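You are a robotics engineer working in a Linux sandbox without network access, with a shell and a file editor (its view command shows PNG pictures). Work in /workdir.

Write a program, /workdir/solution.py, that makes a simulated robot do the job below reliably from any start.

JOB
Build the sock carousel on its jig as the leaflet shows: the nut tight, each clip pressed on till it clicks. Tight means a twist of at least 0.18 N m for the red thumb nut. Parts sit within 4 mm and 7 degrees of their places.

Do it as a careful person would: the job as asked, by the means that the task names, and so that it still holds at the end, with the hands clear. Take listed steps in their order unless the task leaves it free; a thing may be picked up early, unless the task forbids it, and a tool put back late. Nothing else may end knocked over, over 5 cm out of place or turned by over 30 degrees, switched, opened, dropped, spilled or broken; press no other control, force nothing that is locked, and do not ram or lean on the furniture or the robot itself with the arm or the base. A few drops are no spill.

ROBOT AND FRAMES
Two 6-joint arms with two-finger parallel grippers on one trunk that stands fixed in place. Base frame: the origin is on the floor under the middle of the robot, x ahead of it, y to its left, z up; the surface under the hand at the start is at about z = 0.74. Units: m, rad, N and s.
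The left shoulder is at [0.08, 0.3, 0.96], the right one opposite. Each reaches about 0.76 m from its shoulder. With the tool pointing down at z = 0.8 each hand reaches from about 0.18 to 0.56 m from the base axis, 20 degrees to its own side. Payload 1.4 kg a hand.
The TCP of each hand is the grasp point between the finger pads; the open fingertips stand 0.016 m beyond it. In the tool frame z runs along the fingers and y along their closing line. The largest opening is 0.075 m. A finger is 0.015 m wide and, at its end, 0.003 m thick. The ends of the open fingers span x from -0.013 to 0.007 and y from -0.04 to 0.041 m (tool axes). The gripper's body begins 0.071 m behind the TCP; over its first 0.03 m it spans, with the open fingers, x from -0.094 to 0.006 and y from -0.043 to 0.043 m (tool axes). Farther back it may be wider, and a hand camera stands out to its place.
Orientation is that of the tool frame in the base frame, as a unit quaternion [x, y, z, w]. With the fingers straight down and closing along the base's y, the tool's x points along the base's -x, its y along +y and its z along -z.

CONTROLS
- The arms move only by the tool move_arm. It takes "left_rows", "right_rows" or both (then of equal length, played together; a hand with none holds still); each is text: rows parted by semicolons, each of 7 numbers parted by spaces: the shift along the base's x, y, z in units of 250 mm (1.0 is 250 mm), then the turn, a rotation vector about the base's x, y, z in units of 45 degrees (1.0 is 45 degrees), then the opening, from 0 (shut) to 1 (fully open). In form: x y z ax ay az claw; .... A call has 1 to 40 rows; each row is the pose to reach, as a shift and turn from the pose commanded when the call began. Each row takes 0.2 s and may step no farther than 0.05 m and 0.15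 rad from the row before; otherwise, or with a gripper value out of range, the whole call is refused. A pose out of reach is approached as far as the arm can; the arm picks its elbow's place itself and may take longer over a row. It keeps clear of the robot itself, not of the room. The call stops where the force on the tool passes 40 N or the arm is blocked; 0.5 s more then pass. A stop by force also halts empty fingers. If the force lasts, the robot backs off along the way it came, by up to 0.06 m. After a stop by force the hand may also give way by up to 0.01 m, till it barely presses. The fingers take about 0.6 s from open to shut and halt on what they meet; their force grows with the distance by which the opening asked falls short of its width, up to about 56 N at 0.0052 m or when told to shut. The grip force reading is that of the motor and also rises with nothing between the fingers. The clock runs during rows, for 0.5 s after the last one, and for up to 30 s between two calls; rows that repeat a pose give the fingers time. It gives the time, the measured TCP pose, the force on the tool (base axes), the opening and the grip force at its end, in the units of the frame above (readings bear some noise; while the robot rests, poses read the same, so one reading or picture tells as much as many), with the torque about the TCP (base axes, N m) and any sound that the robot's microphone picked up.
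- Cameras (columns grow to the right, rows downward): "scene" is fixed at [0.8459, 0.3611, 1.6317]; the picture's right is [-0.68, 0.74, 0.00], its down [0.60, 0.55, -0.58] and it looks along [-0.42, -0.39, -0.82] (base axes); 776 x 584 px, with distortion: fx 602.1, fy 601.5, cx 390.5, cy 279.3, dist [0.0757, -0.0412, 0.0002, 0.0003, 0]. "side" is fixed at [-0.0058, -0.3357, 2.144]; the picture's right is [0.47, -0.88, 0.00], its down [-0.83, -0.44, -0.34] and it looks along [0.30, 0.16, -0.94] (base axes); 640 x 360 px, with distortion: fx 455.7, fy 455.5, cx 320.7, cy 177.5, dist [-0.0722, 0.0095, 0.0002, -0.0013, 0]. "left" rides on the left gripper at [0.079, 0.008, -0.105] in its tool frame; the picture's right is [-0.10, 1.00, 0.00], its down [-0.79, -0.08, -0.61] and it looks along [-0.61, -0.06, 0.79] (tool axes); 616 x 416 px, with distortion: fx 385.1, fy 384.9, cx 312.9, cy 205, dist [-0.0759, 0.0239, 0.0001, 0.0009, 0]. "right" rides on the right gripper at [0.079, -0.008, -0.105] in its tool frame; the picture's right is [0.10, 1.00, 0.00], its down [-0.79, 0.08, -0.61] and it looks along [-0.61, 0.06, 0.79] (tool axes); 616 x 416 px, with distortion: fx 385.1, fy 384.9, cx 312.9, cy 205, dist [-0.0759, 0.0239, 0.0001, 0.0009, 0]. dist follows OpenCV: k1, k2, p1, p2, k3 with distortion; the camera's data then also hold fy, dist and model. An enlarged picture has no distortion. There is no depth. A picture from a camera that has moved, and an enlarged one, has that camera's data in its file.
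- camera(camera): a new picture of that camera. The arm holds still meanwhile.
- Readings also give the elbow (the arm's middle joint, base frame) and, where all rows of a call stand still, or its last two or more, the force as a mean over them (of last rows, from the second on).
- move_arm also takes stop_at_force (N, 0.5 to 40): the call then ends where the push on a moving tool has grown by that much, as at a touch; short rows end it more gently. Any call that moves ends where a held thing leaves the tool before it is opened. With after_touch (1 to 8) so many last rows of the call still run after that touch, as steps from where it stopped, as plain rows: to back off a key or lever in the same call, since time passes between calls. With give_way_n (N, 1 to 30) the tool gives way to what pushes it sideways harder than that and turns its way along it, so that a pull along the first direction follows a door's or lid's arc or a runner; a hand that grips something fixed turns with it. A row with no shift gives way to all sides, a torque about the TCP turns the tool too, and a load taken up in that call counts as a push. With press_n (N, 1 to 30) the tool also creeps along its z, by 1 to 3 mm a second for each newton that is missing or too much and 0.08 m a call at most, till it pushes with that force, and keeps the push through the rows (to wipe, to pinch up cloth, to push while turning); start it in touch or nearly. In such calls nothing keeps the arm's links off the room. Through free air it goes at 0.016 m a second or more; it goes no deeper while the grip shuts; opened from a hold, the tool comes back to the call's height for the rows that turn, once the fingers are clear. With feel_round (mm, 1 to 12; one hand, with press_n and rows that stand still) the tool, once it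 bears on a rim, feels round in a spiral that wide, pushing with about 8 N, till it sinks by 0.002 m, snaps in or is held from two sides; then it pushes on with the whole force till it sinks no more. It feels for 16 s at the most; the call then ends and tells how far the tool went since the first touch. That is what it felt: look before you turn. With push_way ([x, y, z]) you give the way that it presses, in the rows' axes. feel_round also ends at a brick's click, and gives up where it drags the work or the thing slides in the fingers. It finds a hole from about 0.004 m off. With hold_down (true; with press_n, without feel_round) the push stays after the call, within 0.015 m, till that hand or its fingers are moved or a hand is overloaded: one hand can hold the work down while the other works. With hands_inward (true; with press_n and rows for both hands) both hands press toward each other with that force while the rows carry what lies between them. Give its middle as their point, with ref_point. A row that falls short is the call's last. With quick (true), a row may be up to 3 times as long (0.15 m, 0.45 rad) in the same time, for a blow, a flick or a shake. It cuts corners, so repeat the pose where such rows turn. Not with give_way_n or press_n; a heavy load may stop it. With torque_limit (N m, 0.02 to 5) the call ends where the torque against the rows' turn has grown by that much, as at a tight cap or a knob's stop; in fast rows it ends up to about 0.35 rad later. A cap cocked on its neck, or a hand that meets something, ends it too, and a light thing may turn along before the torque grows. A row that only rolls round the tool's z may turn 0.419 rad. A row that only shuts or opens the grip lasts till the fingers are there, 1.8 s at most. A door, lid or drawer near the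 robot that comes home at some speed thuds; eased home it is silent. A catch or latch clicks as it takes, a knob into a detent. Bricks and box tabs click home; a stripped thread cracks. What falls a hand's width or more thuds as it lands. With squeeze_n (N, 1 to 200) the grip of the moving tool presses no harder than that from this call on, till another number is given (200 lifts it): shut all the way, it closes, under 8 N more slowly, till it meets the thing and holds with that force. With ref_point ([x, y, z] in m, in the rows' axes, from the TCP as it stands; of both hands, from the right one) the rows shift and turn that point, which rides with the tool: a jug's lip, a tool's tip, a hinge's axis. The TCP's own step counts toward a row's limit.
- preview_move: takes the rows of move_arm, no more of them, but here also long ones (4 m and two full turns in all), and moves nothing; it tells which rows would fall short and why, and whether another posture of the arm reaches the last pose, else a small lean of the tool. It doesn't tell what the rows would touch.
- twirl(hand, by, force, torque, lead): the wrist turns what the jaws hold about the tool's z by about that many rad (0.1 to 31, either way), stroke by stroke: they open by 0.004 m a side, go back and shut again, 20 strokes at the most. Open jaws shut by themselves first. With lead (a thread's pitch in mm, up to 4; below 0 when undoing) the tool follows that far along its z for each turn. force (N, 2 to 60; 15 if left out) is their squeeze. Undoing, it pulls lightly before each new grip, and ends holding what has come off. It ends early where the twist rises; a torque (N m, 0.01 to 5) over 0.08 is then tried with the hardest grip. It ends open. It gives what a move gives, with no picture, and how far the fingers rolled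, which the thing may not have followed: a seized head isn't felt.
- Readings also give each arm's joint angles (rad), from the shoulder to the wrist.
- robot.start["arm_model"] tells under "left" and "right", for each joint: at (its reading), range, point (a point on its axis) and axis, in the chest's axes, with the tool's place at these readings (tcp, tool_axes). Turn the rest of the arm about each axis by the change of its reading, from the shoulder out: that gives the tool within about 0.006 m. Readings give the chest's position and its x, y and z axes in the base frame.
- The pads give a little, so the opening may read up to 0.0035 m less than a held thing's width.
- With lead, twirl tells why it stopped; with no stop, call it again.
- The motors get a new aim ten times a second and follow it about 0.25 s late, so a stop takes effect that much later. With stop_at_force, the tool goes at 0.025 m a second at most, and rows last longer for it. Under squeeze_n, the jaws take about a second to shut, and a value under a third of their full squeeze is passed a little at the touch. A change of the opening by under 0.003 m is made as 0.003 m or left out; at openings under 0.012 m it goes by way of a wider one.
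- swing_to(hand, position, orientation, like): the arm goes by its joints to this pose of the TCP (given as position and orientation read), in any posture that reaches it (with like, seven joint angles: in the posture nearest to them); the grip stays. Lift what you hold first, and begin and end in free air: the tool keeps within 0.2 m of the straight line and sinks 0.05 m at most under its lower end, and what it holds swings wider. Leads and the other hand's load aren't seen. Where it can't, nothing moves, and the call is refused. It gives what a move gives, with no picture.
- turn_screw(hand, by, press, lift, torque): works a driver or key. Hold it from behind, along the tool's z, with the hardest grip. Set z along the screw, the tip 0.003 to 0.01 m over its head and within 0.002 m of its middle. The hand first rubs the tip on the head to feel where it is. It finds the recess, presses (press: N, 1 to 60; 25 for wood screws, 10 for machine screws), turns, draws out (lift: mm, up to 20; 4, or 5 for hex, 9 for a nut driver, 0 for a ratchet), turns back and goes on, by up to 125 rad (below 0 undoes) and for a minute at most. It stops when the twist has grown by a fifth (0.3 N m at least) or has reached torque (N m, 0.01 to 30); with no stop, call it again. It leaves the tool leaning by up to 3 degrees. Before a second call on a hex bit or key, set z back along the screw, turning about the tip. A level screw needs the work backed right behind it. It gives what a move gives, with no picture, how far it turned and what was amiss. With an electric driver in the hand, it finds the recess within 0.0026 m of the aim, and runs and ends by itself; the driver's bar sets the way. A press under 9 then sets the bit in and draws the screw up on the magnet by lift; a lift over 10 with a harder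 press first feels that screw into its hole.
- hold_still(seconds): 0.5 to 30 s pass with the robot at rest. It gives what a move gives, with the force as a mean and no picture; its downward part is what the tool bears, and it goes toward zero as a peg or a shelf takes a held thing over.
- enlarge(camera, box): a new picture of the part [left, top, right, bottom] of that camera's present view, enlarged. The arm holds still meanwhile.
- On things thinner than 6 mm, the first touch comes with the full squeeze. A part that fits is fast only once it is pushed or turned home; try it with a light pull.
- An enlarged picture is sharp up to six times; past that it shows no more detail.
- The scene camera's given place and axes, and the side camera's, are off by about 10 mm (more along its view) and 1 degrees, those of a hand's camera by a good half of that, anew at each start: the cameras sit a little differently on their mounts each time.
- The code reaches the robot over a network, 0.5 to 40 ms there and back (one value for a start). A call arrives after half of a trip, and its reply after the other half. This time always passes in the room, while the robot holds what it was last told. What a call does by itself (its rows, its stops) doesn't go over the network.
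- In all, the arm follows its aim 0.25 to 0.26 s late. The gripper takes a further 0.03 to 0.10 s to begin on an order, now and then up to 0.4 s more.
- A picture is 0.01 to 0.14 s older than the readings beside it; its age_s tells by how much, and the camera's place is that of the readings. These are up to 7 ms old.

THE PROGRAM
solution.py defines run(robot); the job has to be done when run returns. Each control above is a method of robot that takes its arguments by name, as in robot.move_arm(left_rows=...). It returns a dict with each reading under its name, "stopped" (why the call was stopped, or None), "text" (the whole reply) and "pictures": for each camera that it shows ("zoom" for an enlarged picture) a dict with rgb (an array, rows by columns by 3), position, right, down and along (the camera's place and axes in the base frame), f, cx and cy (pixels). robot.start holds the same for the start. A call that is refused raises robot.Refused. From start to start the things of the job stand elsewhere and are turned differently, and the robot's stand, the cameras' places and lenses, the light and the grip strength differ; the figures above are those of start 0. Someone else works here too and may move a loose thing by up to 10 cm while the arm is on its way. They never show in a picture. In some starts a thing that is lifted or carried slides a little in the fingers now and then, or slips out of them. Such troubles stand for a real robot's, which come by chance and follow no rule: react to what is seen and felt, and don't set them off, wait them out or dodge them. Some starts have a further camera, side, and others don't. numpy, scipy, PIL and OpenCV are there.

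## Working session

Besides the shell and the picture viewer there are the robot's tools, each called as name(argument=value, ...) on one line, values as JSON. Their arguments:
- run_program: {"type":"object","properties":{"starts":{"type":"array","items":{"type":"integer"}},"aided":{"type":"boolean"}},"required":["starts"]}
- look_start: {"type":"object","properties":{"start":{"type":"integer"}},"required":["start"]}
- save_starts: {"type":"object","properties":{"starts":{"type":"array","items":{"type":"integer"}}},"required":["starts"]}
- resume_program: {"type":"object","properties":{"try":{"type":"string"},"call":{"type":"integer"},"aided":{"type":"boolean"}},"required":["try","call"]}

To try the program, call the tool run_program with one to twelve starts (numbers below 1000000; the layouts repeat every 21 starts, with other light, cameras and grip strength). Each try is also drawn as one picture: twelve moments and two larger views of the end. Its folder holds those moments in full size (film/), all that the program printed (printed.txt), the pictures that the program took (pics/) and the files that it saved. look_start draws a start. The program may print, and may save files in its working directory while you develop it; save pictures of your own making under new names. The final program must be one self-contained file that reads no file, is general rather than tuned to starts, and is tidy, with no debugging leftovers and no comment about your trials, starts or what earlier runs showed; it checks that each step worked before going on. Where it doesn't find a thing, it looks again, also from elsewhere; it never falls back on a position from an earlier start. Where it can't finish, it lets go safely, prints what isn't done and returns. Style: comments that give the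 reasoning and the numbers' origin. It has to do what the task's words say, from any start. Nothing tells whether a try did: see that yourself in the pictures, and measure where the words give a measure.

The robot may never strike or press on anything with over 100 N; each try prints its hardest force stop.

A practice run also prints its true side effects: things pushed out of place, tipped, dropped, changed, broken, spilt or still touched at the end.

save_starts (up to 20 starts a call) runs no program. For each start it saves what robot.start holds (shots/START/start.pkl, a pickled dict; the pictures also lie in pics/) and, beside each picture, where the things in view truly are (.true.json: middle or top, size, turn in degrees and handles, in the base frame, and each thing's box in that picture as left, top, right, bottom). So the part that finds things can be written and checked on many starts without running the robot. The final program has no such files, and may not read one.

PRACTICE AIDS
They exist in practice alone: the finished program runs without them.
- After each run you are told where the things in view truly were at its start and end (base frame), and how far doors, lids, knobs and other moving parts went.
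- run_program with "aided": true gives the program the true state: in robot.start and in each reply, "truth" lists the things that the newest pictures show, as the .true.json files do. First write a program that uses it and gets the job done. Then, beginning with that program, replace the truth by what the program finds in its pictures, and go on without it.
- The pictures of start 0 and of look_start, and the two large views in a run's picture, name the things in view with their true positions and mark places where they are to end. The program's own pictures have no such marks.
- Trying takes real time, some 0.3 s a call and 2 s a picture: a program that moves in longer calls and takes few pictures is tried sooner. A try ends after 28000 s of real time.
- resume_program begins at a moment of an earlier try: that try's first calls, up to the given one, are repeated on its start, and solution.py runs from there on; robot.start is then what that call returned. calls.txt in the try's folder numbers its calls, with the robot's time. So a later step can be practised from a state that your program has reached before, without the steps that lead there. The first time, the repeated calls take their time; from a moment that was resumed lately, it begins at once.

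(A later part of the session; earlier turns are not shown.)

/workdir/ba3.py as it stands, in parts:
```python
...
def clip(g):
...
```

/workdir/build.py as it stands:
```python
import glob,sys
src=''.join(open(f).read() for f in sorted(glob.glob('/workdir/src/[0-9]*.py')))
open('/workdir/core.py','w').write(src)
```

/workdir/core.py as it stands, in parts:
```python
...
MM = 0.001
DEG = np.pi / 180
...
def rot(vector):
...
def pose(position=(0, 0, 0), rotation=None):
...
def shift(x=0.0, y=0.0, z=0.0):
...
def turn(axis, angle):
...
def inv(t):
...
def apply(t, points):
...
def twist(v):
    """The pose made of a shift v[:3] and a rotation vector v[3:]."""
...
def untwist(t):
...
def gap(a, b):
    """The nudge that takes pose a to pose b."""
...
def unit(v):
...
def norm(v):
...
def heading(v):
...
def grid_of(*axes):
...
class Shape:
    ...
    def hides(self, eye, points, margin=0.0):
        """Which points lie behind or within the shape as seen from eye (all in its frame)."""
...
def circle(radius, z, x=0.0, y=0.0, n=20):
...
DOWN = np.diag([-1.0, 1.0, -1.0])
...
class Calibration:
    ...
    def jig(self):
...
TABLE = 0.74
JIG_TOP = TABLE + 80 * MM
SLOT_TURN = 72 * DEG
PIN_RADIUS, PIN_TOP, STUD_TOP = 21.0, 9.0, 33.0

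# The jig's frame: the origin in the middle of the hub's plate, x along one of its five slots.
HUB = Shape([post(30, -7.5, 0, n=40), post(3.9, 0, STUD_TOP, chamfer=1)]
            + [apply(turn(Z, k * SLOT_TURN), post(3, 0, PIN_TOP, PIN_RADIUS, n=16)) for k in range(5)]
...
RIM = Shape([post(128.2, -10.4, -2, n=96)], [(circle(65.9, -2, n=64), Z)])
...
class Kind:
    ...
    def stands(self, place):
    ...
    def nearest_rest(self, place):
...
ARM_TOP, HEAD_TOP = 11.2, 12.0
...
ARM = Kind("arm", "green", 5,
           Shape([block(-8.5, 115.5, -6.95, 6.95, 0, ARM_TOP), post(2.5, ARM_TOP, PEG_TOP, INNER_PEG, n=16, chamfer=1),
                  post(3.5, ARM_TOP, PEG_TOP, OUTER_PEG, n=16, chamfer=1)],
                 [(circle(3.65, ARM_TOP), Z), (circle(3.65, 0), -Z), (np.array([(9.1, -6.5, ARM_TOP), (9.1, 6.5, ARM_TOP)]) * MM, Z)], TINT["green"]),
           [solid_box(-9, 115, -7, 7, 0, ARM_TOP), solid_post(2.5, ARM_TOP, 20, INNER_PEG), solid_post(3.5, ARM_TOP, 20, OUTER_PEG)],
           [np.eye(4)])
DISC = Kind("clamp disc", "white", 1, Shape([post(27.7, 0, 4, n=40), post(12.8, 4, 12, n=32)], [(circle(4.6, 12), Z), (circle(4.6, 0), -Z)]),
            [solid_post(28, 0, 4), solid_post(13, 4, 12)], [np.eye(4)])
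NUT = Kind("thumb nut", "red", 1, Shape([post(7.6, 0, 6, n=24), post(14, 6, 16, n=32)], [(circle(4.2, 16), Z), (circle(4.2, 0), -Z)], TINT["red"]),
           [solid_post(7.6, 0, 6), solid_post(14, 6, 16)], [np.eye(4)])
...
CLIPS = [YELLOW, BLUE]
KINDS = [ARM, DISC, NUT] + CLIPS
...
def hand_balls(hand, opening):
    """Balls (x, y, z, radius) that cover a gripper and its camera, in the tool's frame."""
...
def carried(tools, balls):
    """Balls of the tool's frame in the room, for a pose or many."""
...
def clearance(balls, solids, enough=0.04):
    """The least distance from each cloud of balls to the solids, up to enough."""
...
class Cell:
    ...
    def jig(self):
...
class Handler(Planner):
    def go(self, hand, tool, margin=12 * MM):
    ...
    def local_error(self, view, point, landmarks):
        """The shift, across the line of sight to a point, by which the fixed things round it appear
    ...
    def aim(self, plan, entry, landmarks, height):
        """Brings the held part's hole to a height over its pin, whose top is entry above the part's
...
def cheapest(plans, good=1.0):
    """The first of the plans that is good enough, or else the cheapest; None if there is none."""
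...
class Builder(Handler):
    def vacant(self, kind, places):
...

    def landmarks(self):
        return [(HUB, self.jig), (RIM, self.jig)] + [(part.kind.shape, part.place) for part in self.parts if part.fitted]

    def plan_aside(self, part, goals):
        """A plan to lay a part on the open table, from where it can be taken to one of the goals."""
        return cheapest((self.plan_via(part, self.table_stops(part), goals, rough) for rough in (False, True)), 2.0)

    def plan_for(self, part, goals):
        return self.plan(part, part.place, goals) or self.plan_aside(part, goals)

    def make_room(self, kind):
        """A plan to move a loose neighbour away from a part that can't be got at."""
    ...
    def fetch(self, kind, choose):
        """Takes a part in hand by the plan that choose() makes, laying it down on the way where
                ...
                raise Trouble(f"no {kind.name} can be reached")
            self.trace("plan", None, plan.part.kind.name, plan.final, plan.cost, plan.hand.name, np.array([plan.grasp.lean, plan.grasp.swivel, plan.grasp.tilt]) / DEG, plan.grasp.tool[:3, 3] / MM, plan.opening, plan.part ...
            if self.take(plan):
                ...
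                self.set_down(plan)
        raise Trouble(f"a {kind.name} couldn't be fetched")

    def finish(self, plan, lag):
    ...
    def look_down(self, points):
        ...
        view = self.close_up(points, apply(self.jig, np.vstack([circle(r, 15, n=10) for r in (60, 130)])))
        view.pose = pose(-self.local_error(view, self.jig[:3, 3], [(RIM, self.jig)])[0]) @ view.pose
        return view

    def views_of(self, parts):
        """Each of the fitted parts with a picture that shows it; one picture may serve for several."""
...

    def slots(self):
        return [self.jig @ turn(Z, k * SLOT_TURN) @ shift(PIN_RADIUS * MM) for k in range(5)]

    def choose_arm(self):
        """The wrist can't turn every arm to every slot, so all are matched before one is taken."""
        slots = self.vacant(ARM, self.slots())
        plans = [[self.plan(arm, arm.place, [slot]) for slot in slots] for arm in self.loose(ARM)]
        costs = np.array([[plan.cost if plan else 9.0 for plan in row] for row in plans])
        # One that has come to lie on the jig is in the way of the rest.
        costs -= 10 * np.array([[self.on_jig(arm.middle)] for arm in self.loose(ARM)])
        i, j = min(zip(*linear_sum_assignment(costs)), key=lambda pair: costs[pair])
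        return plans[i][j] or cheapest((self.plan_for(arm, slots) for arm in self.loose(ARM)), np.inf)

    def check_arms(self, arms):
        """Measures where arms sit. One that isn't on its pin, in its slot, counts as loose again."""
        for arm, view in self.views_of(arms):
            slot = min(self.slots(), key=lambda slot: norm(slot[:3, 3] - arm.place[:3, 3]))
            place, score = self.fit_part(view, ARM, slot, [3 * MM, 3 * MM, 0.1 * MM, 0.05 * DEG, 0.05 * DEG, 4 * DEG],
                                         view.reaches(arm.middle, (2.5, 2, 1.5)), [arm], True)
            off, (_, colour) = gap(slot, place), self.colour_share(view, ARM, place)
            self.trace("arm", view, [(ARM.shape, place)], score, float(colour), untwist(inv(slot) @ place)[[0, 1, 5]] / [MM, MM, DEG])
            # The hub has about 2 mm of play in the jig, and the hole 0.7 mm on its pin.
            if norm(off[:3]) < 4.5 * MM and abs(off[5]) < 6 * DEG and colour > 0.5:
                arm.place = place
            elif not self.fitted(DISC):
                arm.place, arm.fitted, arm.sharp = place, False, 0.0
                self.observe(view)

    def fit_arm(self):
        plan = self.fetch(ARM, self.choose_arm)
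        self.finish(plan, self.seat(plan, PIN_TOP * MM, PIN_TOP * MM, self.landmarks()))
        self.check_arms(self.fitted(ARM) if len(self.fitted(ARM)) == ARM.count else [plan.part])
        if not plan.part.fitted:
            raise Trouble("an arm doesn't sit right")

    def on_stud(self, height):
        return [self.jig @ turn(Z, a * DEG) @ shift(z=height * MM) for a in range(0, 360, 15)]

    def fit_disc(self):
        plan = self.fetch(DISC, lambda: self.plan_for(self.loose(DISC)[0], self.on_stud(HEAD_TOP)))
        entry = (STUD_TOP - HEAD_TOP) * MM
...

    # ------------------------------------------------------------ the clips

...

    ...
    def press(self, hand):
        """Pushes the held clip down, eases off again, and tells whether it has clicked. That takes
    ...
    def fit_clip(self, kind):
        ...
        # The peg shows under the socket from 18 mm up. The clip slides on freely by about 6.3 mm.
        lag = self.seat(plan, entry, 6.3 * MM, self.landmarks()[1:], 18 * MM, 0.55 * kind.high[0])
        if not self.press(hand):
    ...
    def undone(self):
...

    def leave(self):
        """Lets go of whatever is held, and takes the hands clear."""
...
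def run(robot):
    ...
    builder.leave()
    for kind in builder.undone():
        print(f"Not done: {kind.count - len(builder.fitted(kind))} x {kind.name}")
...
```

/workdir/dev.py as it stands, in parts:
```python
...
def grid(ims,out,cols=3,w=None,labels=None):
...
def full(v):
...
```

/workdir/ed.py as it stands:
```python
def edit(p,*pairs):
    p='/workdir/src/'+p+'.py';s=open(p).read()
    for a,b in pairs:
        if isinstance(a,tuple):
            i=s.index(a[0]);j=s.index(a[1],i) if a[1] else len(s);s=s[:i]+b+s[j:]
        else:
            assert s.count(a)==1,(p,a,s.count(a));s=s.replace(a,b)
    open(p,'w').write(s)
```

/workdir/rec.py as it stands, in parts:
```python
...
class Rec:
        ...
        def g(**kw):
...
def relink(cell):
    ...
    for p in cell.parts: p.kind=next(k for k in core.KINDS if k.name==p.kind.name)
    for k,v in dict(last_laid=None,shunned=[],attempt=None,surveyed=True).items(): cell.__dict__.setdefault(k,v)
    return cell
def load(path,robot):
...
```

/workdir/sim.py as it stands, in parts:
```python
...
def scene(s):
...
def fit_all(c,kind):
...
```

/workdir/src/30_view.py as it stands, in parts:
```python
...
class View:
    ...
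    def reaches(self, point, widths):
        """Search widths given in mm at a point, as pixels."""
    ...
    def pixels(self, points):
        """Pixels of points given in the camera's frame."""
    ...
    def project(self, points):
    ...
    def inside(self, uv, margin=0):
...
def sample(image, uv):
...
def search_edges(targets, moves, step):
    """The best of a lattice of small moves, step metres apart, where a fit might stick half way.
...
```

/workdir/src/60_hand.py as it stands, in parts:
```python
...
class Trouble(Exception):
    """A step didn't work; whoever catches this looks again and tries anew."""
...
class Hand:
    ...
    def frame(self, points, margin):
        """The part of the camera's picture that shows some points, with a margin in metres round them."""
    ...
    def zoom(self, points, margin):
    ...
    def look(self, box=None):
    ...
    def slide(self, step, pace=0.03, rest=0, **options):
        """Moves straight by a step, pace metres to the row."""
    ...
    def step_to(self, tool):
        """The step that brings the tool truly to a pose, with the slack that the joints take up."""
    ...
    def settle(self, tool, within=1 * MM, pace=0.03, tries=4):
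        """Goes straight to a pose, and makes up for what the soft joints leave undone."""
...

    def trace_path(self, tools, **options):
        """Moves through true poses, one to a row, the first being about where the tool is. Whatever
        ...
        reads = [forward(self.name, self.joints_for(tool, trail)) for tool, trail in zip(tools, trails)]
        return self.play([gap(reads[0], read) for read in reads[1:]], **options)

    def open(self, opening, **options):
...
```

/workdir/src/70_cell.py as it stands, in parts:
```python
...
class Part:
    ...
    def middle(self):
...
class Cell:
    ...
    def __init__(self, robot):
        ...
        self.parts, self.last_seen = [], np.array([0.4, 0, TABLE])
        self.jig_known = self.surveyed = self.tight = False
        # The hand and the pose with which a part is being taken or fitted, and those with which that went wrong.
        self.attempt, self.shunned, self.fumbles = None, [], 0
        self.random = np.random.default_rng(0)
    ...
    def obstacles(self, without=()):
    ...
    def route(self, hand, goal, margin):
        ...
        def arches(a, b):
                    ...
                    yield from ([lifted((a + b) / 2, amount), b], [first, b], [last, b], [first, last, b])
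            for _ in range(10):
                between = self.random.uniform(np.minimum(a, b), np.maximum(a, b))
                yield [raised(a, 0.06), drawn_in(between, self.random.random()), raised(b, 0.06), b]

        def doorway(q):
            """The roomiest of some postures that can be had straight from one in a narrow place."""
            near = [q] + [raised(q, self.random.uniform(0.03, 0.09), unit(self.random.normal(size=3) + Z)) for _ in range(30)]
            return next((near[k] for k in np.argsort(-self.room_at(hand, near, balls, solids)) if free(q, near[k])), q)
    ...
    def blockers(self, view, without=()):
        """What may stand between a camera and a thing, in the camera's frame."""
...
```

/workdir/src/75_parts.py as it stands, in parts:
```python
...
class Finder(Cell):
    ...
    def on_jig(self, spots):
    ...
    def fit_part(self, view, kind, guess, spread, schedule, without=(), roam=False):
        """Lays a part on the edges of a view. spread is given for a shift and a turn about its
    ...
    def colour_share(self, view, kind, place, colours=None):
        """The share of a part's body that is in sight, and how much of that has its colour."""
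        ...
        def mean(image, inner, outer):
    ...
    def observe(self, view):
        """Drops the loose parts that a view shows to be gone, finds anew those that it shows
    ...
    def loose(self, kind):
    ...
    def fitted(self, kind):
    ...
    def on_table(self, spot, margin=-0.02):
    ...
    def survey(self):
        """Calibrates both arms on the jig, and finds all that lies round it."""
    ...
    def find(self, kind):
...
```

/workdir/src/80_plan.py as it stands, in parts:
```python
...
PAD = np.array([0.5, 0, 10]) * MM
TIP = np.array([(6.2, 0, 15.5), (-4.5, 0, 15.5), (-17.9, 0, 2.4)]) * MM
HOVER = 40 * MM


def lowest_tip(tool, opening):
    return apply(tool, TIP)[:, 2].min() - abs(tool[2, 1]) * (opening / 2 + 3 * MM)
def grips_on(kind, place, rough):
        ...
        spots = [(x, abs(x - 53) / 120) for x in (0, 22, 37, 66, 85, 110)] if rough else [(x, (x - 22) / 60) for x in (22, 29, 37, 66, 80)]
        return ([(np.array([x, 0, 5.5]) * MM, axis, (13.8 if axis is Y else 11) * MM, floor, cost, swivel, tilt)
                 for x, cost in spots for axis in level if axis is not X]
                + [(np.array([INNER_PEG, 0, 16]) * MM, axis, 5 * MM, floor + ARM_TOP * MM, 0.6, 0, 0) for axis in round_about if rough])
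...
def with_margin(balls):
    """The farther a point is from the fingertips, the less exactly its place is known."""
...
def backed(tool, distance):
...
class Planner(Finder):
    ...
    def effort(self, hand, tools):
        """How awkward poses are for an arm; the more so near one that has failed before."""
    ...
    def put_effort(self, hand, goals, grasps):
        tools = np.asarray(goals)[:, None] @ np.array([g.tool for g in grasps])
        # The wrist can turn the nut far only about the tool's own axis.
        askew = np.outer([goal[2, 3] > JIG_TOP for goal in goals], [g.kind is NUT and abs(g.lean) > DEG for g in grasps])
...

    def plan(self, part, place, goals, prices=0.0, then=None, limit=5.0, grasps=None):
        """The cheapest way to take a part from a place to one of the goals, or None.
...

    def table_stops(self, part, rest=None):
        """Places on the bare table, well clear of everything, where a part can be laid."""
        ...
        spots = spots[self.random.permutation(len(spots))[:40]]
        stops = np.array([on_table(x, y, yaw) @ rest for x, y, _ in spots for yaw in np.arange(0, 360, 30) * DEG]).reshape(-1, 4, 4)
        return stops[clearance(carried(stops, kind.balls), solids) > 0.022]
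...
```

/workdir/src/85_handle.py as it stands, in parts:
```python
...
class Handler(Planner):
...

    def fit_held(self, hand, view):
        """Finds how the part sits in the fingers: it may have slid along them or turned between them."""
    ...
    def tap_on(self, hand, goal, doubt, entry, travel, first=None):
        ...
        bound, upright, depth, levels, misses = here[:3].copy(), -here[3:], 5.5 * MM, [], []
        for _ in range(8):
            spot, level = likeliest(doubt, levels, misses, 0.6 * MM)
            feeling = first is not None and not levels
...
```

```bash
cd /workdir && cp -r src src_bak_ctx3 && cat > e1.py <<'EOF'
from ed import edit
edit('90_build',
(("    def landmarks(self):","    def plan_aside"),""),
(("    def plan_aside","    def plan_for"),'''    def plan_aside(self, part, goals):
        """A plan to lay a part on the open table, from where it can be taken to one of the goals."""
        grasps = (False, True) if self.fumbles < 2 else (False,)
        return cheapest((self.plan_via(part, self.table_stops(part), goals, rough) for rough in grasps), 2.0)

'''),
(("        for _ in range(8):\n            self.find(kind)","            self.trace(\"plan\""),'''        for _ in range(10):
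            self.find(kind)
            plan = choose() or self.make_room(kind)
            if plan is None:
                self.shove(self.random.choice(self.loose(kind)))
                continue
'''),
('raise Trouble(f"a {kind.name} couldn\'t be fetched")','raise Trouble(f"no {kind.name} could be fetched")'),
("pose(-self.local_error(view, self.jig[:3, 3], [(RIM, self.jig)])[0])","pose(-self.follow_hub(view, self.jig[:3, 3], 0)[1])"),
(("    def slots(self):","    # ------------------------------------------------------------ the clips"),'''    def slots(self):
        """The arms' places. Tightening the nut will turn the hub under them to the end of its play,
        so they are laid at that angle from the start, and 0.8 degrees more for the pins' way."""
        axes = self.hub if self.tight else self.jig @ turn(Z, HUB_STOP - 0.8 * DEG)
        return [pose(apply(self.hub @ turn(Z, k * SLOT_TURN), PIN_RADIUS * MM * X), (axes @ turn(Z, k * SLOT_TURN))[:3, :3]) for k in range(5)]

    def choose_arm(self):
        """The wrist can't turn every arm to every slot, so all are matched before one is taken."""
        # An arm goes on head first: the push on the pin tips it in the fingers, and its tail would land on the rim.
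        slots = [slot @ turn(Y, -2.5 * DEG) for slot in self.vacant(ARM, self.slots())]
        plans = [[self.plan(arm, arm.place, [slot]) for slot in slots] for arm in self.loose(ARM)]
        costs = np.array([[plan.cost if plan else 9.0 for plan in row] for row in plans])
        # One that has come to lie on the jig is in the way of the rest.
        costs -= 10 * np.array([[self.on_jig(arm.middle)] for arm in self.loose(ARM)])
        i, j = min(zip(*linear_sum_assignment(costs)), key=lambda pair: costs[pair])
        return plans[i][j] or cheapest((self.plan_for(arm, slots) for arm in self.loose(ARM)), np.inf)

    def check_arms(self, arms):
        """Measures where arms sit. One that isn't on its pin, in its slot, counts as loose again."""
        swings = grid_of([0], np.arange(-3, 4) * MM, [0], [0], [0], np.arange(-16, 16.1, 0.8) * DEG)
        for arm, view in self.views_of(arms):
            slot = min(self.slots(), key=lambda slot: norm(slot[:3, 3] - arm.place[:3, 3]))
            swing = search_edges([(view, ARM.shape, lambda x: inv(view.pose) @ slot @ twist(x), self.blockers(view, [arm]))], swings, 1.5 * MM)
            place, score = self.fit_part(view, ARM, slot @ twist(swing), [3 * MM, 3 * MM, 0.1 * MM, 0.05 * DEG, 0.05 * DEG, 4 * DEG],
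                                         view.reaches(arm.middle, (2.5, 2, 1.5)), [arm], True)
            off, (_, colour) = gap(slot, place), self.colour_share(view, ARM, place)
            self.trace("arm", view, [(ARM.shape, place)], score, float(colour), untwist(inv(slot) @ place)[[0, 1, 5]] / [MM, MM, DEG])
            # The hub has about 2 mm of play in the jig, and the hole 0.7 mm on its pin.
            if norm(off[:3]) < 4.5 * MM and colour > 0.5 and (abs(off[5]) < 6 * DEG or self.fitted(DISC)):
                arm.place = place
            elif not self.fitted(DISC):
                arm.place, arm.fitted, arm.sharp = place, False, 0.0
                self.observe(view)

    def fit_arm(self):
        plan = self.fetch(ARM, self.choose_arm)
        self.finish(plan, self.seat(plan, PIN_TOP * MM, PIN_TOP * MM))
        self.check_arms(self.fitted(ARM) if len(self.fitted(ARM)) == ARM.count else [plan.part])
        if not plan.part.fitted:
            raise Trouble("an arm doesn't sit right")

    def on_stud(self, height):
        return [self.hub @ turn(Z, a * DEG) @ shift(z=height * MM) for a in range(0, 360, 15)]

    def fit_disc(self):
        plan = self.fetch(DISC, lambda: self.plan_for(self.loose(DISC)[0], self.on_stud(HEAD_TOP)))
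        entry = (STUD_TOP - HEAD_TOP) * MM
        self.finish(plan, self.seat(plan, entry, entry))

    # ------------------------------------------------------------ the nut

    def roll(self, hand, nut, grasp, start, end, sink=0.0, **options):
        """Turns the hand about the nut's axis between two angles, going down by sink."""
        shares = np.linspace(0, 1, int(abs(end - start) / 0.13) + 2)
        return hand.trace_path([nut @ shift(z=-s * sink) @ turn(Z, start + s * (end - start)) @ grasp for s in shares], **options)

    def caught(self, hand, lag):
        """Whether the thread has caught the nut, which it does at the first touch if that is within
        about 1.5 mm. The hub then follows a small lift, and so stands still in the hand's picture.
        Also returns the lift that was commanded."""
        ring = apply(self.fitted(DISC)[0].place, np.vstack([circle(r, 4, n=90) for r in np.arange(23, 33, 0.5)]))
        box = hand.frame(ring, 3 * MM)
        before, start, raised = hand.look(box), hand.tool, np.zeros(6)
        seen, ray = apply(inv(before.pose), ring), unit(ring.mean(axis=0) - before.pose[:3, 3])
        shown = before.inside(before.pixels(seen), 20)
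        for shape, place, _ in self.blockers(before, self.fitted(ARM) + self.fitted(DISC)):
            shown &= ~shape.hides(inv(place)[:3, 3], apply(inv(place), seen), 3 * MM)
        # Going away from the camera's side as well adds to what the picture shows of the lift.
        step = np.r_[unit(ray * [1, 1, 0]) * 0.7 * MM, 0, 0, 0] + lift(2 * MM)
        for k in range(6):
            moved = gap(start, hand.tool)[:3]
            if moved[2] > 2.5 * MM and norm(np.cross(moved, ray)) > 1.2 * MM:
                break
            hand.slide(step + lift(lag * (k == 0)), 5 * MM)
            raised += step + lift(lag * (k == 0))
        after, tones = hand.look(box), sample(before.tones, before.pixels(seen[shown])[:, None])
        follows, stays = (np.abs(sample(after.tones, view.project(ring[shown])[:, None]) - tones).mean() for view in (before, after))
        self.trace("lift0", before, [])
        self.trace("lift", after, [], gap(start, hand.tool)[:3] / MM, shown.sum(), float(follows), float(stays), hand.force)
        return follows < stays, raised

    def start_nut(self, plan):
        """Sets the nut on the stud, at one spot after another, till its thread catches."""
        hand = plan.hand
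        # From this height the camera, 28 degrees off the fingers, sees the stud's top under the nut.
        height = 17 * MM / np.tan(28 * DEG - plan.grasp.lean) - 6 * MM
        self.go(hand, shift(z=height + 9 * MM) @ plan.goal @ inv(hand.grip))
        for _ in range(3):
            goal, doubt = self.aim(plan, 0.0, height)
            levels, misses = [], []
            for _ in range(4):
                spot, level = likeliest(doubt, levels, misses, 1.1 * MM)
                hand.settle(pose((*spot, level + 5 * MM)) @ goal @ inv(hand.grip), 0.8 * MM, 0.01, 3)
                lag = self.touch_down(hand, shift(z=level) @ goal, 5 * MM)
                landed = gap(goal, hand.tool @ hand.grip)
                self.trace("touch", None, spot / MM, landed / ([MM] * 3 + [DEG] * 3), lag / MM, hand.force)
                caught, raised = self.caught(hand, lag)
                if caught:
                    return hand.slide(-raised, 5 * MM)
                levels.append(landed[2])
                misses.append(landed[:2])
            hand.slide(lift(10 * MM))
        raise Trouble("the nut doesn't go on")

    def fit_nut(self):
        """Gets the nut's thread started."""
        plan = self.fetch(NUT, lambda: self.plan_for(self.loose(NUT)[0], self.on_stud(STUD_TOP)))
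        hand = plan.hand
        self.start_nut(plan)
        self.roll(hand, hand.tool @ hand.grip, inv(hand.grip), 0, -FIRST_STROKE, torque_limit=0.3)
        self.trace("first", None, gap(plan.goal, hand.tool @ hand.grip) / ([MM] * 3 + [DEG] * 3), hand.force, hand.torque * 100)
        self.finish(plan, 5 * MM)
        self.turned = FIRST_STROKE

    def choose_stroke(self, nut):
        """The hand, the grasp and the angle with which the nut is turned most easily. Leaning the
        fingers lengthens the stroke where the jig is near the end of an arm's reach."""
        step, options = 5 * DEG, []
        for hand, lean in ((hand, lean * DEG) for hand in self.hands.values() for lean in range(-24, 25, 12)):
            # The nut's wheel lies in the middle of the pads, 2.5 mm behind the usual point.
            grasp = pose(11 * MM * Z, rot(Y * lean) @ DOWN) @ pose(2.5 * MM * X - PAD)
            tools = np.array([nut @ turn(Z, -k * step) @ grasp for k in range(72)])
            efforts, entries = self.effort(hand, tools), self.effort(hand, backed(tools, HOVER))
            for count in range(10, 41, 6):
                worst = np.max([np.roll(efforts, -k) for k in range(count + 1)], axis=0) + 0.3 * entries
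                first = worst.argmin()
                options.append((worst[first] + 0.25 * (40 / count - 1) + 2 * lean ** 2, hand, np.roll(tools, -first, axis=0)[:count + 1]))
        for cost, hand, tools in sorted(options, key=lambda option: option[0]):
            self.trace("stroke?", None, cost, hand.name, (len(tools) - 1) * 5, tools[0][:3, 2])
            if np.isfinite(cost) and self.room_for(hand, tools[::3], hand_balls(hand.name, 42 * MM), self.obstacles(self.fitted(NUT))) > 0:
                return hand, inv(nut) @ tools[0], (len(tools) - 1) * step
        raise Trouble("the nut can't be turned from anywhere")

    def twist_on(self, hand, nut):
        """The torque about the nut's axis."""
        return hand.torque[2] + np.cross(hand.tool[:3, 3] - nut[:3, 3], hand.force)[2]

    def turn_nut(self, hand, nut, grasp, stroke, idle):
        """One stroke. Returns the angle reached, and whether the nut is tight: the torque reading holds
        the joints' friction, which the free strokes show (idle); beyond that it gets 0.28 N m, half as
        much again as is asked."""
        # The hand bears down a little, so as not to lift the hub.
        stopped = self.roll(hand, nut, grasp, 0, -stroke, 2.5 * MM, torque_limit=0.2)["stopped"]
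        angle = gap(nut @ turn(Z, -stroke / 2) @ grasp, hand.tool)[5] - stroke / 2
        self.trace("stroke", None, round(self.turned / 2 / np.pi, 1), round(angle / DEG), gap(nut @ turn(Z, angle) @ grasp, hand.tool) / ([MM] * 3 + [DEG] * 3), hand.force, hand.torque * 100, round(self.twist_on(hand, nut), 2), round(hand.width / MM, 1))
        idle += [] if stopped else [self.twist_on(hand, nut)]
        twists = []
        # Once the nut is seated, the twist grows by about 0.03 N m with each of these steps.
        while stopped and angle > -stroke - 10 * DEG and hand.width > 22 * MM and (len(twists) < 4 or max(twists[-3:]) > 0.1):
            self.roll(hand, nut, grasp, angle, angle - 3.5 * DEG, 0.2 * MM, rest=2)
            angle -= 3.5 * DEG
            twists.append(self.twist_on(hand, nut) - np.median(idle))
            self.trace("twist", None, round(angle / DEG), hand.torque * 100, round(twists[-1], 2), hand.force, round(hand.width / MM, 1))
            if np.sum(np.array(twists) > 0.28) == 2:
                return angle, True
        return angle, False

    def tighten_nut(self):
        """Turns the nut down, stroke by stroke: about six turns, over 7.5 mm."""
        (nut,), seated = self.fitted(NUT), HEAD_TOP * MM + DISC.high[2]

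        def sunk(place):
            return pose((*place[:2, 3], JIG_TOP + seated + 7.5 * MM * max(1 - self.turned / (13 * np.pi), 0)), place[:3, :3])

        nut.place = sunk(nut.place)
        hand, grasp, stroke = self.choose_stroke(nut.place)
        hand.opening, self.attempt = 42 * MM, (hand, nut.place @ grasp)
        self.go(hand, backed(nut.place @ grasp, HOVER))
        view = hand.zoom(apply(nut.place, NUT.shape.corners), 30 * MM)
        _, error, _ = self.follow_hub(view, nut.middle)
        if self.colour_share(view, NUT, pose(error) @ nut.place)[1] < 0.5:
            self.parts.remove(nut)
            self.last_seen = nut.middle
            raise Trouble("the nut has come off")
        angle, idle, tight = 0.0, [0.06], False
        while not tight and self.turned < 20 * np.pi:
            here = pose(error) @ sunk(nut.place)
            if angle:
                self.roll(hand, here, grasp, angle, 0)
            hand.settle(here @ grasp, 1 * MM, 0.015, 3)
            hand.open(0)
            # Its knurled wheel measures 25 to 27 mm.
            gripped = 22 * MM < hand.width < 30 * MM
            angle, tight = self.turn_nut(hand, here, grasp, stroke, idle) if gripped else (0.0, False)
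            self.turned -= angle
            hand.open(42 * MM)
            if not gripped:
                break
        hand.slide(hand.step_to(backed(hand.tool, HOVER)), 0.015)
        if not tight or self.turned < 9 * np.pi:
            raise Trouble("the nut doesn't run down to the disc")
        nut.place, self.hub, self.tight = sunk(nut.place), pose(self.hub[:3, 3], self.jig[:3, :3]) @ turn(Z, HUB_STOP), True
        self.check_arms(self.fitted(ARM))

'''),
(("        lag = self.seat(plan, entry, 6.3 * MM","    def leave(self):"),'''        lag = self.seat(plan, entry, 6.3 * MM, 18 * MM, 0.55 * kind.high[0])
        if not self.press(hand):
            hand.slide(lift(lag + 25 * MM), 0.01)
            raise Trouble(f"the {kind.name} doesn't click")
        self.finish(plan, lag)
        self.check_clip(plan.part, hand.zoom(apply(plan.goal, kind.shape.corners), 10 * MM))

    def check_clip(self, clip, view):
        """A clip that no longer stands on its peg once the fingers are off counts as loose again."""
        _, error, _ = self.follow_hub(view, clip.place[:3, 3])
        shown, colour = self.colour_share(view, clip.kind, pose(error) @ clip.place)
        self.trace("after", None, float(shown), float(colour))
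        if shown > 0.3 and colour < 0.3:
            clip.fitted, clip.sharp = False, 0.0
            self.observe(view)
            raise Trouble(f"the {clip.kind.name} didn't stay on its peg")

    # ------------------------------------------------------------ the whole job

    def steps_left(self):
        """What remains of the leaflet's steps, in their order: each one's words and its method."""
        methods = [self.fit_arm, self.fit_disc, self.fit_nut] + [functools.partial(self.fit_clip, kind) for kind in CLIPS]
        steps = []
        for kind, method in zip(KINDS, methods):
            if missing := kind.count - len(self.fitted(kind)):
                steps.append((f"fit {missing} x {kind.name}", method))
            if kind is NUT and not self.tight:
                steps.append(("tighten the nut", self.tighten_nut))
        return steps

    def build(self):
        """Takes the steps one by one, and gives up after ten failures in a row."""
        troubles = 0
        while steps := self.steps_left():
            self.trace("step", None, steps[0][0])
            try:
                self.attempt = None
                self.recover()
                if not self.surveyed:
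                    self.survey()
                steps[0][1]()
                troubles = 0
            except (Trouble, self.robot.Refused) as trouble:
                self.trace("TROUBLE", None, str(trouble))
                self.shunned += [self.attempt] if self.attempt else []
                troubles += 1
                if troubles == 10:
                    raise

'''),
(("    for kind in builder.undone():",None),'''    for words, _ in builder.steps_left():
        print("Not done:", words)
    if not builder.steps_left():
        print("The carousel is built.")
'''))
edit('45_things',("PIN_RADIUS, PIN_TOP, STUD_TOP = 21.0, 9.0, 33.0\n","PIN_RADIUS, PIN_TOP, STUD_TOP = 21.0, 9.0, 33.0\n# How far the hub can turn clockwise in the jig's key.\nHUB_STOP = -3.5 * DEG\n"))
edit('60_hand',("    def trace_path(self, tools, **options):","    def trace_path(self, tools, rest=0, **options):"),
("for read in reads[1:]], **options)","for read in reads[1:] + reads[-1:] * rest], **options)"))
edit('70_cell',("        self.jig_known = self.surveyed = self.tight = False\n","        self.jig_known = self.surveyed = self.tight = False\n        self.turned = 0.0\n"))
edit('80_plan',("HOVER = 40 * MM\n","HOVER = 40 * MM\n# The turn that the nut gets in the grasp that has brought it.\nFIRST_STROKE = 40 * DEG\n"),
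("cost, swivel, tilt)\n                 for x, cost in spots","cost, swivel, tilt / 2)\n                 for x, cost in spots"),
(("        # The wrist can turn the nut far only","    def plan(self"),'''        costs = self.effort(hand, tools) + self.effort(hand, shift(z=HOVER) @ tools)
        if grasps[0].kind is NUT and goals[0][2, 3] > JIG_TOP:
            # With more lean the camera doesn't see the stud under the nut, or the fingers don't hold it level.
            costs += [0 if -25 * DEG < g.lean < 7 * DEG else np.inf for g in grasps]
            costs += self.effort(hand, (np.asarray(goals) @ turn(Z, -FIRST_STROKE))[:, None] @ np.array([g.tool for g in grasps]))
        return costs

'''),
(("    def table_stops(self","        stops = np.array([on_table(x, y, yaw)"),'''    def open_spots(self, solids):
        """Spots on the bare table, within easy reach and well clear of the solids."""
        spots = grid_of(np.arange(0.26, 0.56, 0.04), np.arange(-0.56, 0.57, 0.04), [TABLE + 10 * MM])
        room = clearance(np.c_[spots, 0 * spots[:, 0]][:, None], solids, 0.1)
        return spots[(room > 0.035) & [self.on_table(s, 0.07) for s in spots]]

    def table_stops(self, part, rest=None):
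        """Places on the table where a part can be laid."""
        kind, solids = part.kind, self.obstacles([part])[1:]
        rest = kind.nearest_rest(part.place) if rest is None else rest
        spots = self.random.permutation(self.open_spots(solids))[:40]
'''))
open('src/80_plan.py','a').write('''
    def shoves(self, part):
        """The pushes, of up to 50 mm, that have a free way and bring a part nearer to the open table:
        each one's direction, its length and what it gains."""
        solids, lengths = self.obstacles([part])[1:], np.arange(0, 51, 10) * MM
        spots = self.open_spots(solids)
        for way in (rot(Z * a * DEG) @ X for a in range(0, 360, 20)):
            room = clearance(carried(np.array([pose(way * length) @ part.place for length in lengths]), part.kind.balls), solids)
            length = lengths[np.argmin(np.r_[room > min(room[0], 8 * MM) - 1 * MM, False]) - 1]
            before, after = (np.linalg.norm(spots - part.middle - way * d, axis=1).min(initial=1.0) for d in (0, length))
            if length > 15 * MM and (before - after > 0.3 * length or after < 0.03):
                yield way, length, before - after

    def plan_shove(self, part):
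        """A plan to push a part with the shut fingertips, which reach where a grasp has no room:
        a hand, its poses from above the start to above the end, and the part's new place."""
        angles = grid_of(np.arange(0, 360, 30), np.arange(12, 61, 12), np.arange(0, 360, 30)) * DEG
        tools = np.array([turn(Z, a) @ turn(Y, b) @ turn(Z, c) @ pose(rotation=DOWN) @ pose(-TIP[:2].mean(axis=0)) for a, b, c in angles])
        floor = apply(part.place, part.kind.shape.corners)[:, 2].min()
        tools[:, :3, 3] += [(*part.middle[:2], floor + 3 * MM - lowest_tip(tool, 0)) for tool in tools]
        solids, options = self.obstacles([part]), []
        for hand in self.hands.values():
            balls = with_margin(hand_balls(hand.name, 0))
            for way, length, gain in self.shoves(part):
                starts = pose(-way * 15 * MM) @ tools
                # Fingers that lean over the part press it down rather than along.
                costs = self.effort(hand, starts) + 2 * np.maximum(-tools[:, :3, 2] @ way, 0) - gain / 0.03
                some = np.flatnonzero(np.isfinite(costs))
                some = some[clearance(carried(starts[some], balls[::3]), solids, MM) > 0]
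                options += [(costs[i], hand, balls, tools[i], way, length) for i in some]
        for _, hand, balls, tool, way, length in sorted(options, key=lambda option: option[0])[:1500]:
            starts = np.array([pose(-way * back) @ tool for back in np.arange(10, 80, 3) * MM])
            clear = clearance(carried(starts, balls), part.solids()) > 3 * MM
            start = starts[clear.argmax()]
            end = pose(way * length) @ start
            path = [backed(start, HOVER), start, end, backed(pose(-way * 4 * MM) @ end, HOVER)]
            if (clear.any() and self.room_for(hand, path + [pose(way * length / 2) @ start], balls, solids) > 0
                    and clearance(carried(np.array([backed(start, d * HOVER) for d in (0.2, 0.5, 1)]), balls), part.solids()).min() > 2 * MM):
                return hand, path, pose(way * (length - 5 * MM)) @ part.place
        return None
''')
edit('85_handle',("    def fit_held(self, hand, view):",'''    def shove(self, part):
        """Pushes a part that no hand can take toward the open table."""
        known = part.place
        # What was known of it may have been wrong.
        if not self.visit(part) or norm(apply(known, part.kind.middle) - part.middle) > 6 * MM:
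            return
        plan = None if part.kind.stands(part.place) or self.on_jig(part.middle) else self.plan_shove(part)
        if plan is None:
            raise Trouble(f"no {part.kind.name} can be reached")
        hand, (above, start, end, away), place = plan
        self.trace("shove", None, hand.name, start[:3, 3] / MM, end[:3, 3] / MM, start[:3, 2], part.middle / MM)
        hand.opening, self.attempt = 0.0, (hand, start)
        self.go(hand, above)
        hand.settle(backed(start, 12 * MM), 2 * MM, tries=2)
        hand.settle(start, 1.5 * MM, 8 * MM, tries=2)
        hand.slide(hand.step_to(end), 8 * MM, stop_at_force=12)
        self.trace("shoved", None, gap(end, hand.tool)[:3] / MM, hand.force)
        hand.slide(hand.step_to(away @ inv(end) @ hand.tool))
        part.place, self.last_seen, self.fumbles = place, part.middle, 0
        self.visit(part)

    def fit_held(self, hand, view):'''))
EOF
python e1.py && sed -i 's/dict(last_laid=None,shunned=\[\],attempt=None,surveyed=True)/dict(last_laid=None,shunned=[],attempt=None,surveyed=True,hub=cell.jig,tight=False,fumbles=0,turned=0.0)/' rec.py && python build.py && python -c "import core" && cat sim.py
```

```text
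# offline planning test on true layouts
from dev import *
import rec,sys,time
Cell.trace=lambda *a:None
def scene(s):
    c=rec.relink(pickle.load(open('/workdir/scenes.pkl','rb'))[s]);c.last_laid=None;return c
def desc(p):
    g=p.grasp;r=f"[{g.swivel/DEG:.0f},{g.tilt/DEG:.0f}]" if g.swivel or g.tilt else '[end]' if g.width>.04 else '[peg]' if g.width<.006 else ''
    return f"{p.hand.name[0]}{p.cost:.1f}{r}"+('' if p.final else '>')
def fit_all(c,kind):
    for p in c.loose(kind):
        p.place=c.vacant(ARM,c.slots())[0] if kind is ARM else c.vacant(kind,c.pegs(kind))[0] if kind in CLIPS else c.on_stud(12 if kind is DISC else 24)[0];p.fitted=True
def simulate(c,s):
    out=[];t0=time.time();bad=0
    for kind in KINDS:
        o=[];n=0
        while c.loose(kind) and n<22:
            n+=1
            plan=(c.choose_arm() if kind is ARM else c.choose_clip(kind) if kind in CLIPS else c.plan_for(c.loose(kind)[0],c.on_stud(HEAD_TOP if kind is DISC else STUD_TOP))) or c.make_room(kind)
            if plan is None: break
            o.append(('' if plan.part.kind is kind else 'N')+desc(plan));plan.part.place=plan.goal;plan.part.fitted=plan.final;c.last_laid=plan.part
            if kind is NUT and plan.final: plan.part.place=shift(z=-.009)@plan.goal
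        for p in c.loose(kind): o.append(f"FAIL({p.middle[0]:.3f},{p.middle[1]:.3f},{p.middle[2]:.3f} {heading(p.place[:3,:3]@kind.length)/DEG:.0f})");bad+=1
        fit_all(c,kind);out.append(kind.name[:1]+' '+' '.join(x for x in o if '[' in x or 'N' in x or 'F' in x or float(x[1:4])>1.2)+f' ({n})')
    print(s,f'bad {bad} {time.time()-t0:.0f}s',' | '.join(out),flush=True)
if __name__=='__main__':
    for s in map(int,sys.argv[1:]): simulate(scene(s),s)
```

```bash
cd /workdir && python - <<'EOF'
s=open('sim.py').read()
s=s.replace("            if plan is None: break\n","""            if plan is None:
                p=c.loose(kind)[0];t=time.time();sh=c.plan_shove(p)
                if sh is None: break
                o.append(f"[shove {sh[0].name[0]} {p.middle[:2].round(3)} by {((sh[2]-p.place)[:2,3]/MM).round()} z{sh[1][1][:3,2].round(2)} {time.time()-t:.0f}s]");p.place=sh[2];continue
""")
s=s.replace("plan.part.place=shift(z=-.009)@plan.goal","plan.part.place=shift(z=-.009)@plan.goal;h,g,st=c.choose_stroke(plan.part.place);o.append(f'[{plan.grasp.lean/DEG:.0f} turn {h.name[0]} {st/DEG:.0f} lean {np.arccos(-g[2,2])/DEG:.0f}]')")
open('sim.py','w').write(s)
EOF
python -c "
import pickle,core;print(sorted(pickle.load(open('scenes.pkl','rb'))))"
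(OMP_NUM_THREADS=1 timeout 550 python sim.py 3 0 1 2 4 5 6 7 8 > s1.txt 2>&1 &  OMP_NUM_THREADS=1 timeout 550 python sim.py 18 9 10 11 12 13 14 15 16 > s2.txt 2>&1; wait); cat s1.txt s2.txt
```

```text
[0, 1, 2, 3, 4, 5, 6, 7, 8, 9, 10, 11, 12, 13, 14, 15, 16, 17, 18, 19]
3 bad 1 113s a l0.7[peg]> FAIL(0.630,0.099,0.750 32) (6) | c  (1) | t [-18 turn l 170 lean 12] (2) | y r1.1[end]> (14) | b r0.7[0,8]> r0.7[15,8]> (12)
0 bad 0 16s a l0.9[0,-12]> (6) | c  (1) | t [-12 turn r 170 lean 12] (2) | y  (11) | b r0.5[-15,8]> (10)
1 bad 0 90s a l0.6[peg]> l0.9[15,-4]> (7) | c  (1) | t [0 turn l 200 lean 0] (1) | y l0.8[0,-16]> r1.8[-15,-8]> r1.4[-30,-8]> (15) | b l0.4[15,-8]> l3.2[30,16]> l1.3> (14)
2 bad 0 68s a  (6) | c  (1) | t [-24 turn l 200 lean 0] (1) | y r1.5> r1.2[30,-16]> (12) | b r2.3[15,16]> (11)
4 bad 0 45s a l1.4[0,-12]> (6) | c  (1) | t [-24 turn l 200 lean 0] (1) | y  (13) | b l0.7[-30,8]> (15)
5 bad 0 48s a  (5) | c  (1) | t [0 turn l 200 lean 0] (1) | y l1.5[end]> r0.7[0,8]> (12) | b  (10)
6 bad 0 29s a  (5) | c  (1) | t [-18 turn r 140 lean 12] (1) | y r1.6> (10) | b r2.1[-30,24]> r0.1[-15,0]> r2.0> (12)
7 bad 0 13s a l1.8> (6) | c  (1) | t [0 turn r 200 lean 0] (2) | y  (11) | b  (11)
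8 bad 0 50s a l1.3 r1.5 l1.1[15,4]> (6) | c  (1) | t [0 turn r 200 lean 0] (1) | y r0.8[30,0]> (13) | b r1.6> (11)
18 bad 1 56s a  (5) | c  (1) | t [0 turn r 200 lean 0] (2) | y r1.3[0,16]> [shove r [ 0.175 -0.397] by [  8. -44.] z[-0.64 -0.37 -0.67] 0s] r1.3> (15) | b r0.7[15,16]> FAIL(0.180,-0.132,0.747 160) (10)
9 bad 0 14s a  (5) | c  (1) | t [-12 turn l 170 lean 12] (1) | y r0.1[15,0]> (11) | b l1.3> (10)
10 bad 0 63s a  (5) | c  (1) | t [-12 turn r 170 lean 12] (1) | y  (11) | b r0.3[-15,8]> r1.0[-30,16]> (13)
11 bad 0 65s a l0.9[peg]> (6) | c  (1) | t [-12 turn l 200 lean 12] (1) | y  (12) | b r1.3> r0.2[15,0]> (11)
12 bad 0 34s a  (5) | c  (1) | t [0 turn r 200 lean 0] (1) | y  (12) | b l0.2[-15,0]> l0.3[30,0]> (12)
13 bad 0 34s a  (6) | c  (1) | t [0 turn r 200 lean 0] (1) | y  (12) | b r0.6[-15,-8]> (12)
14 bad 0 24s a l0.8[15,-8]> (6) | c l1.3[0,-8]> (2) | t [-18 turn r 140 lean 12] (1) | y r0.7[0,16]> (12) | b r1.4[-30,-8]> (11)
15 bad 0 28s a  (5) | c  (1) | t [0 turn l 200 lean 0] (1) | y r0.6[0,16]> (13) | b r1.9[-15,-16]> r1.2[30,-16]> r1.3> (12)
16 bad 0 28s a r1.9 (5) | c  (1) | t [-18 turn r 200 lean 0] (1) | y r0.3[-15,0]> r0.5[15,8]> r0.3[15,8]> (13) | b  (11)
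```

```bash
cd /workdir && cat > q5.py <<'EOF'
from sim import *
def topdown(c,name,extra=()):
    S=1100;im=np.full((900,1300,3),255,np.uint8)
    def px(p): return (int(650-p[1]*S),int(880-p[0]*S))
    for so in c.obstacles()[1:]:
        h=so.half;pts=circle(h[0]/MM,0,n=30) if so.cylinder else grid_of(*[[-v,v] for v in h])
        cv2.polylines(im,[cv2.convexHull(np.array([px(p) for p in apply(so.place,pts)]))],True,(0,0,0),1)
    for p in c.open_spots(c.obstacles()[1:]): cv2.circle(im,px(p),2,(0,160,0),-1)
    for p in extra: cv2.circle(im,px(p),6,(255,0,0),2)
    return im
ims=[]
for s,kind,at in ((3,ARM,(.63,.099)),(18,BLUE,(.18,-.132))):
    c=scene(s);p=min(c.loose(kind),key=lambda p:norm(p.middle[:2]-at))
    for k in KINDS[:KINDS.index(kind)]: fit_all(c,k)
    c.parts=[q for q in c.parts if q is p or q.kind is not kind]
    print(s,c.jig[:3,3],[(round(heading(w)/DEG),l,round(g,3)) for w,l,g in c.shoves(p)])
    ims.append(topdown(c,s,[p.middle]))
grid(ims,'v/a.png',2,800)
EOF
python q5.py
```

```text
3 [0.465 0.051 0.82 ] [(80, np.float64(0.05), np.float64(0.024)), (100, np.float64(0.05), np.float64(0.039))]
18 [ 0.365 -0.1    0.82 ] [(0, np.float64(0.03), np.float64(0.015)), (-100, np.float64(0.05), np.float64(0.028)), (-80, np.float64(0.05), np.float64(0.042)), (-60, np.float64(0.05), np.float64(0.049)), (-40, np.float64(0.05), np.float64(0.048)), (-20, np.float64(0.04), np.float64(0.031))]
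```

View /workdir/v/a.png

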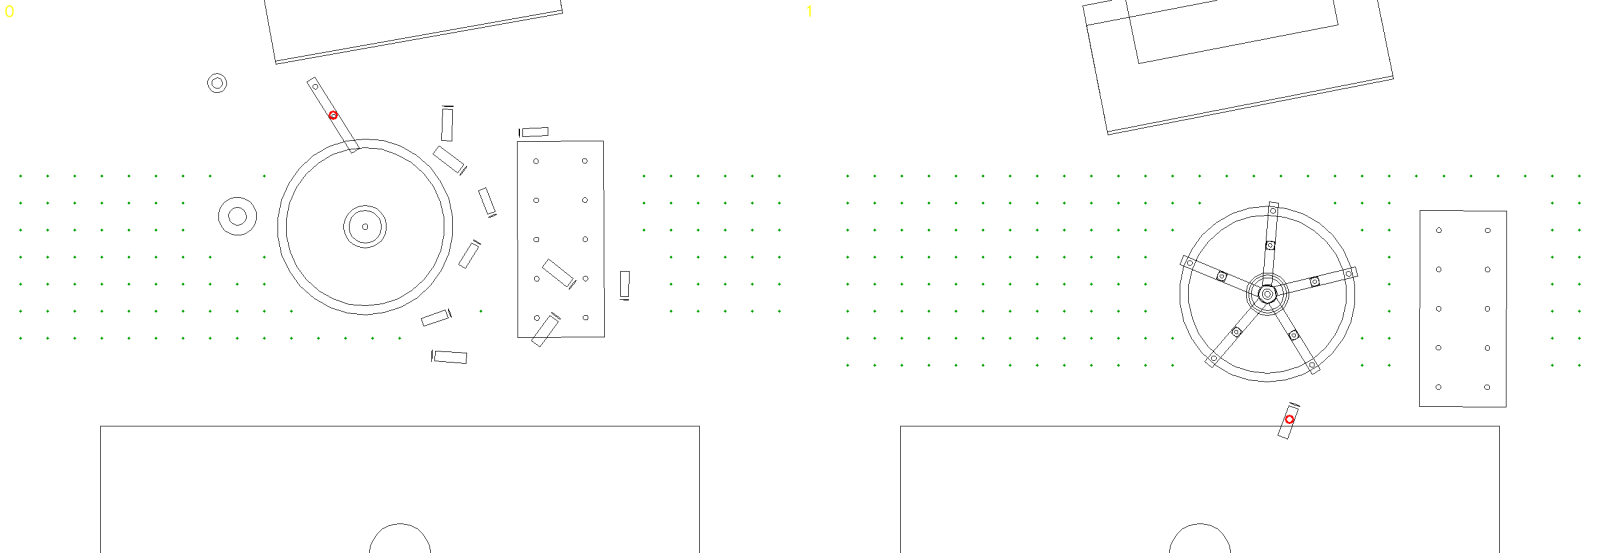

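```bash
cd /workdir && cat > q6.py <<'EOF'
from sim import *
rng=np.random.default_rng(0)
for s,kind,at in ((3,ARM,(.63,.099)),(18,BLUE,(.18,-.132))):
    c=scene(s);p=min(c.loose(kind),key=lambda p:norm(p.middle[:2]-at))
    for k in KINDS[:KINDS.index(kind)]: fit_all(c,k)
    c.parts=[q for q in c.parts if q is p or q.kind is not kind]
    solids=c.obstacles([p])
    ang=rng.uniform([0,0,0],[360,80,360],(30000,3))*DEG
    base=np.array([turn(Z,a)@turn(Y,b)@turn(Z,cc)@pose(rotation=DOWN)@pose(-TIP[:2].mean(axis=0)) for a,b,cc in ang])
    base[:,2,3]+=[TABLE+3*MM-lowest_tip(t,0) for t in base]
    L=p.place[:3,:3]@kind.length;W=np.cross(Z,L);print(s,'L',L,'W',W)
    for hand in c.hands.values():
      for t,w in ([(t,w) for t in (0,.03,.055) for w in (-.015,.015)] if kind is ARM else [(t,w) for t in (-.02,0,.02) for w in (-.015,.015)]+[(-.036,0),(.036,0)]):
        spot=(p.middle+t*L+w*W)*[1,1,0]
        tools=pose(spot)@base;e=c.effort(hand,tools);ok=np.flatnonzero(np.isfinite(e))
        balls=with_margin(hand_balls(hand.name,0))
        fr=np.concatenate([clearance(carried(tools[o],balls[::2]),solids,.01) for o in np.array_split(ok,len(ok)//300+1)]) if len(ok) else np.zeros(0)
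        ok2=ok[fr>0];ok3=[i for i in ok2[:200] if c.room_for(hand,[tools[i]],balls,solids)>0]
        best=min(ok3,key=lambda i:e[i]) if ok3 else None
        print(hand.name,t,w,spot[:2],len(ok),len(ok2),len(ok3),None if best is None else (round(e[best],2),tools[best][:3,2].round(2),tools[best][:3,0].round(2)))
EOF
OMP_NUM_THREADS=1 python q6.py
```

```text
3 L [0.848 0.53  0.   ] W [-0.53   0.848  0.   ]
left 0 -0.015 [0.638 0.086] 4016 65 25 (np.float64(0.0), array([ 0.43, -0.47, -0.77]), array([-0.54, -0.82,  0.19]))
left 0 0.015 [0.622 0.112] 4818 212 127 (np.float64(0.0), array([ 0.43, -0.47, -0.77]), array([-0.54, -0.82,  0.19]))
left 0.03 -0.015 [0.663 0.102] 3426 178 123 (np.float64(0.0), array([ 0.63, -0.39, -0.67]), array([-0.29, -0.92,  0.26]))
left 0.03 0.015 [0.647 0.128] 4127 352 153 (np.float64(0.0), array([ 0.49, -0.53, -0.69]), array([-0.72,  0.21, -0.66]))
left 0.055 -0.015 [0.685 0.115] 2949 253 182 (np.float64(0.0), array([ 0.63, -0.39, -0.67]), array([-0.29, -0.92,  0.26]))
left 0.055 0.015 [0.669 0.141] 3610 396 185 (np.float64(0.0), array([ 0.63, -0.16, -0.76]), array([-0.06, -0.99,  0.16]))
right 0 -0.015 [0.638 0.086] 1616 0 0 None
right 0 0.015 [0.622 0.112] 1579 0 0 None
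right 0.03 -0.015 [0.663 0.102] 860 0 0 None
right 0.03 0.015 [0.647 0.128] 822 0 0 None
right 0.055 -0.015 [0.685 0.115] 275 0 0 None
right 0.055 0.015 [0.669 0.141] 234 0 0 None
18 L [-0.938  0.342 -0.052] W [-0.342 -0.938  0.   ]
left -0.02 -0.015 [ 0.204 -0.125] 12207 0 0 None
left -0.02 0.015 [ 0.194 -0.153] 11167 0 0 None
left 0 -0.015 [ 0.185 -0.118] 12617 0 0 None
left 0 0.015 [ 0.175 -0.146] 11751 0 0 None
left 0.02 -0.015 [ 0.166 -0.111] 12902 0 0 None
left 0.02 0.015 [ 0.156 -0.139] 12189 0 0 None
left -0.036 0 [ 0.214 -0.144] 11289 0 0 None
left 0.036 0 [ 0.146 -0.12 ] 12812 0 0 None
right -0.02 -0.015 [ 0.204 -0.125] 16577 0 0 None
right -0.02 0.015 [ 0.194 -0.153] 16924 15 0 None
right 0 -0.015 [ 0.185 -0.118] 16704 0 0 None
right 0 0.015 [ 0.175 -0.146] 17147 7 0 None
right 0.02 -0.015 [ 0.166 -0.111] 16728 0 0 None
right 0.02 0.015 [ 0.156 -0.139] 17276 0 0 None
right -0.036 0 [ 0.214 -0.144] 16651 13 1 (np.float64(0.2), array([-0.13,  0.58, -0.8 ]), array([0.12, 0.81, 0.57]))
right 0.036 0 [ 0.146 -0.12 ] 17042 0 0 None
```

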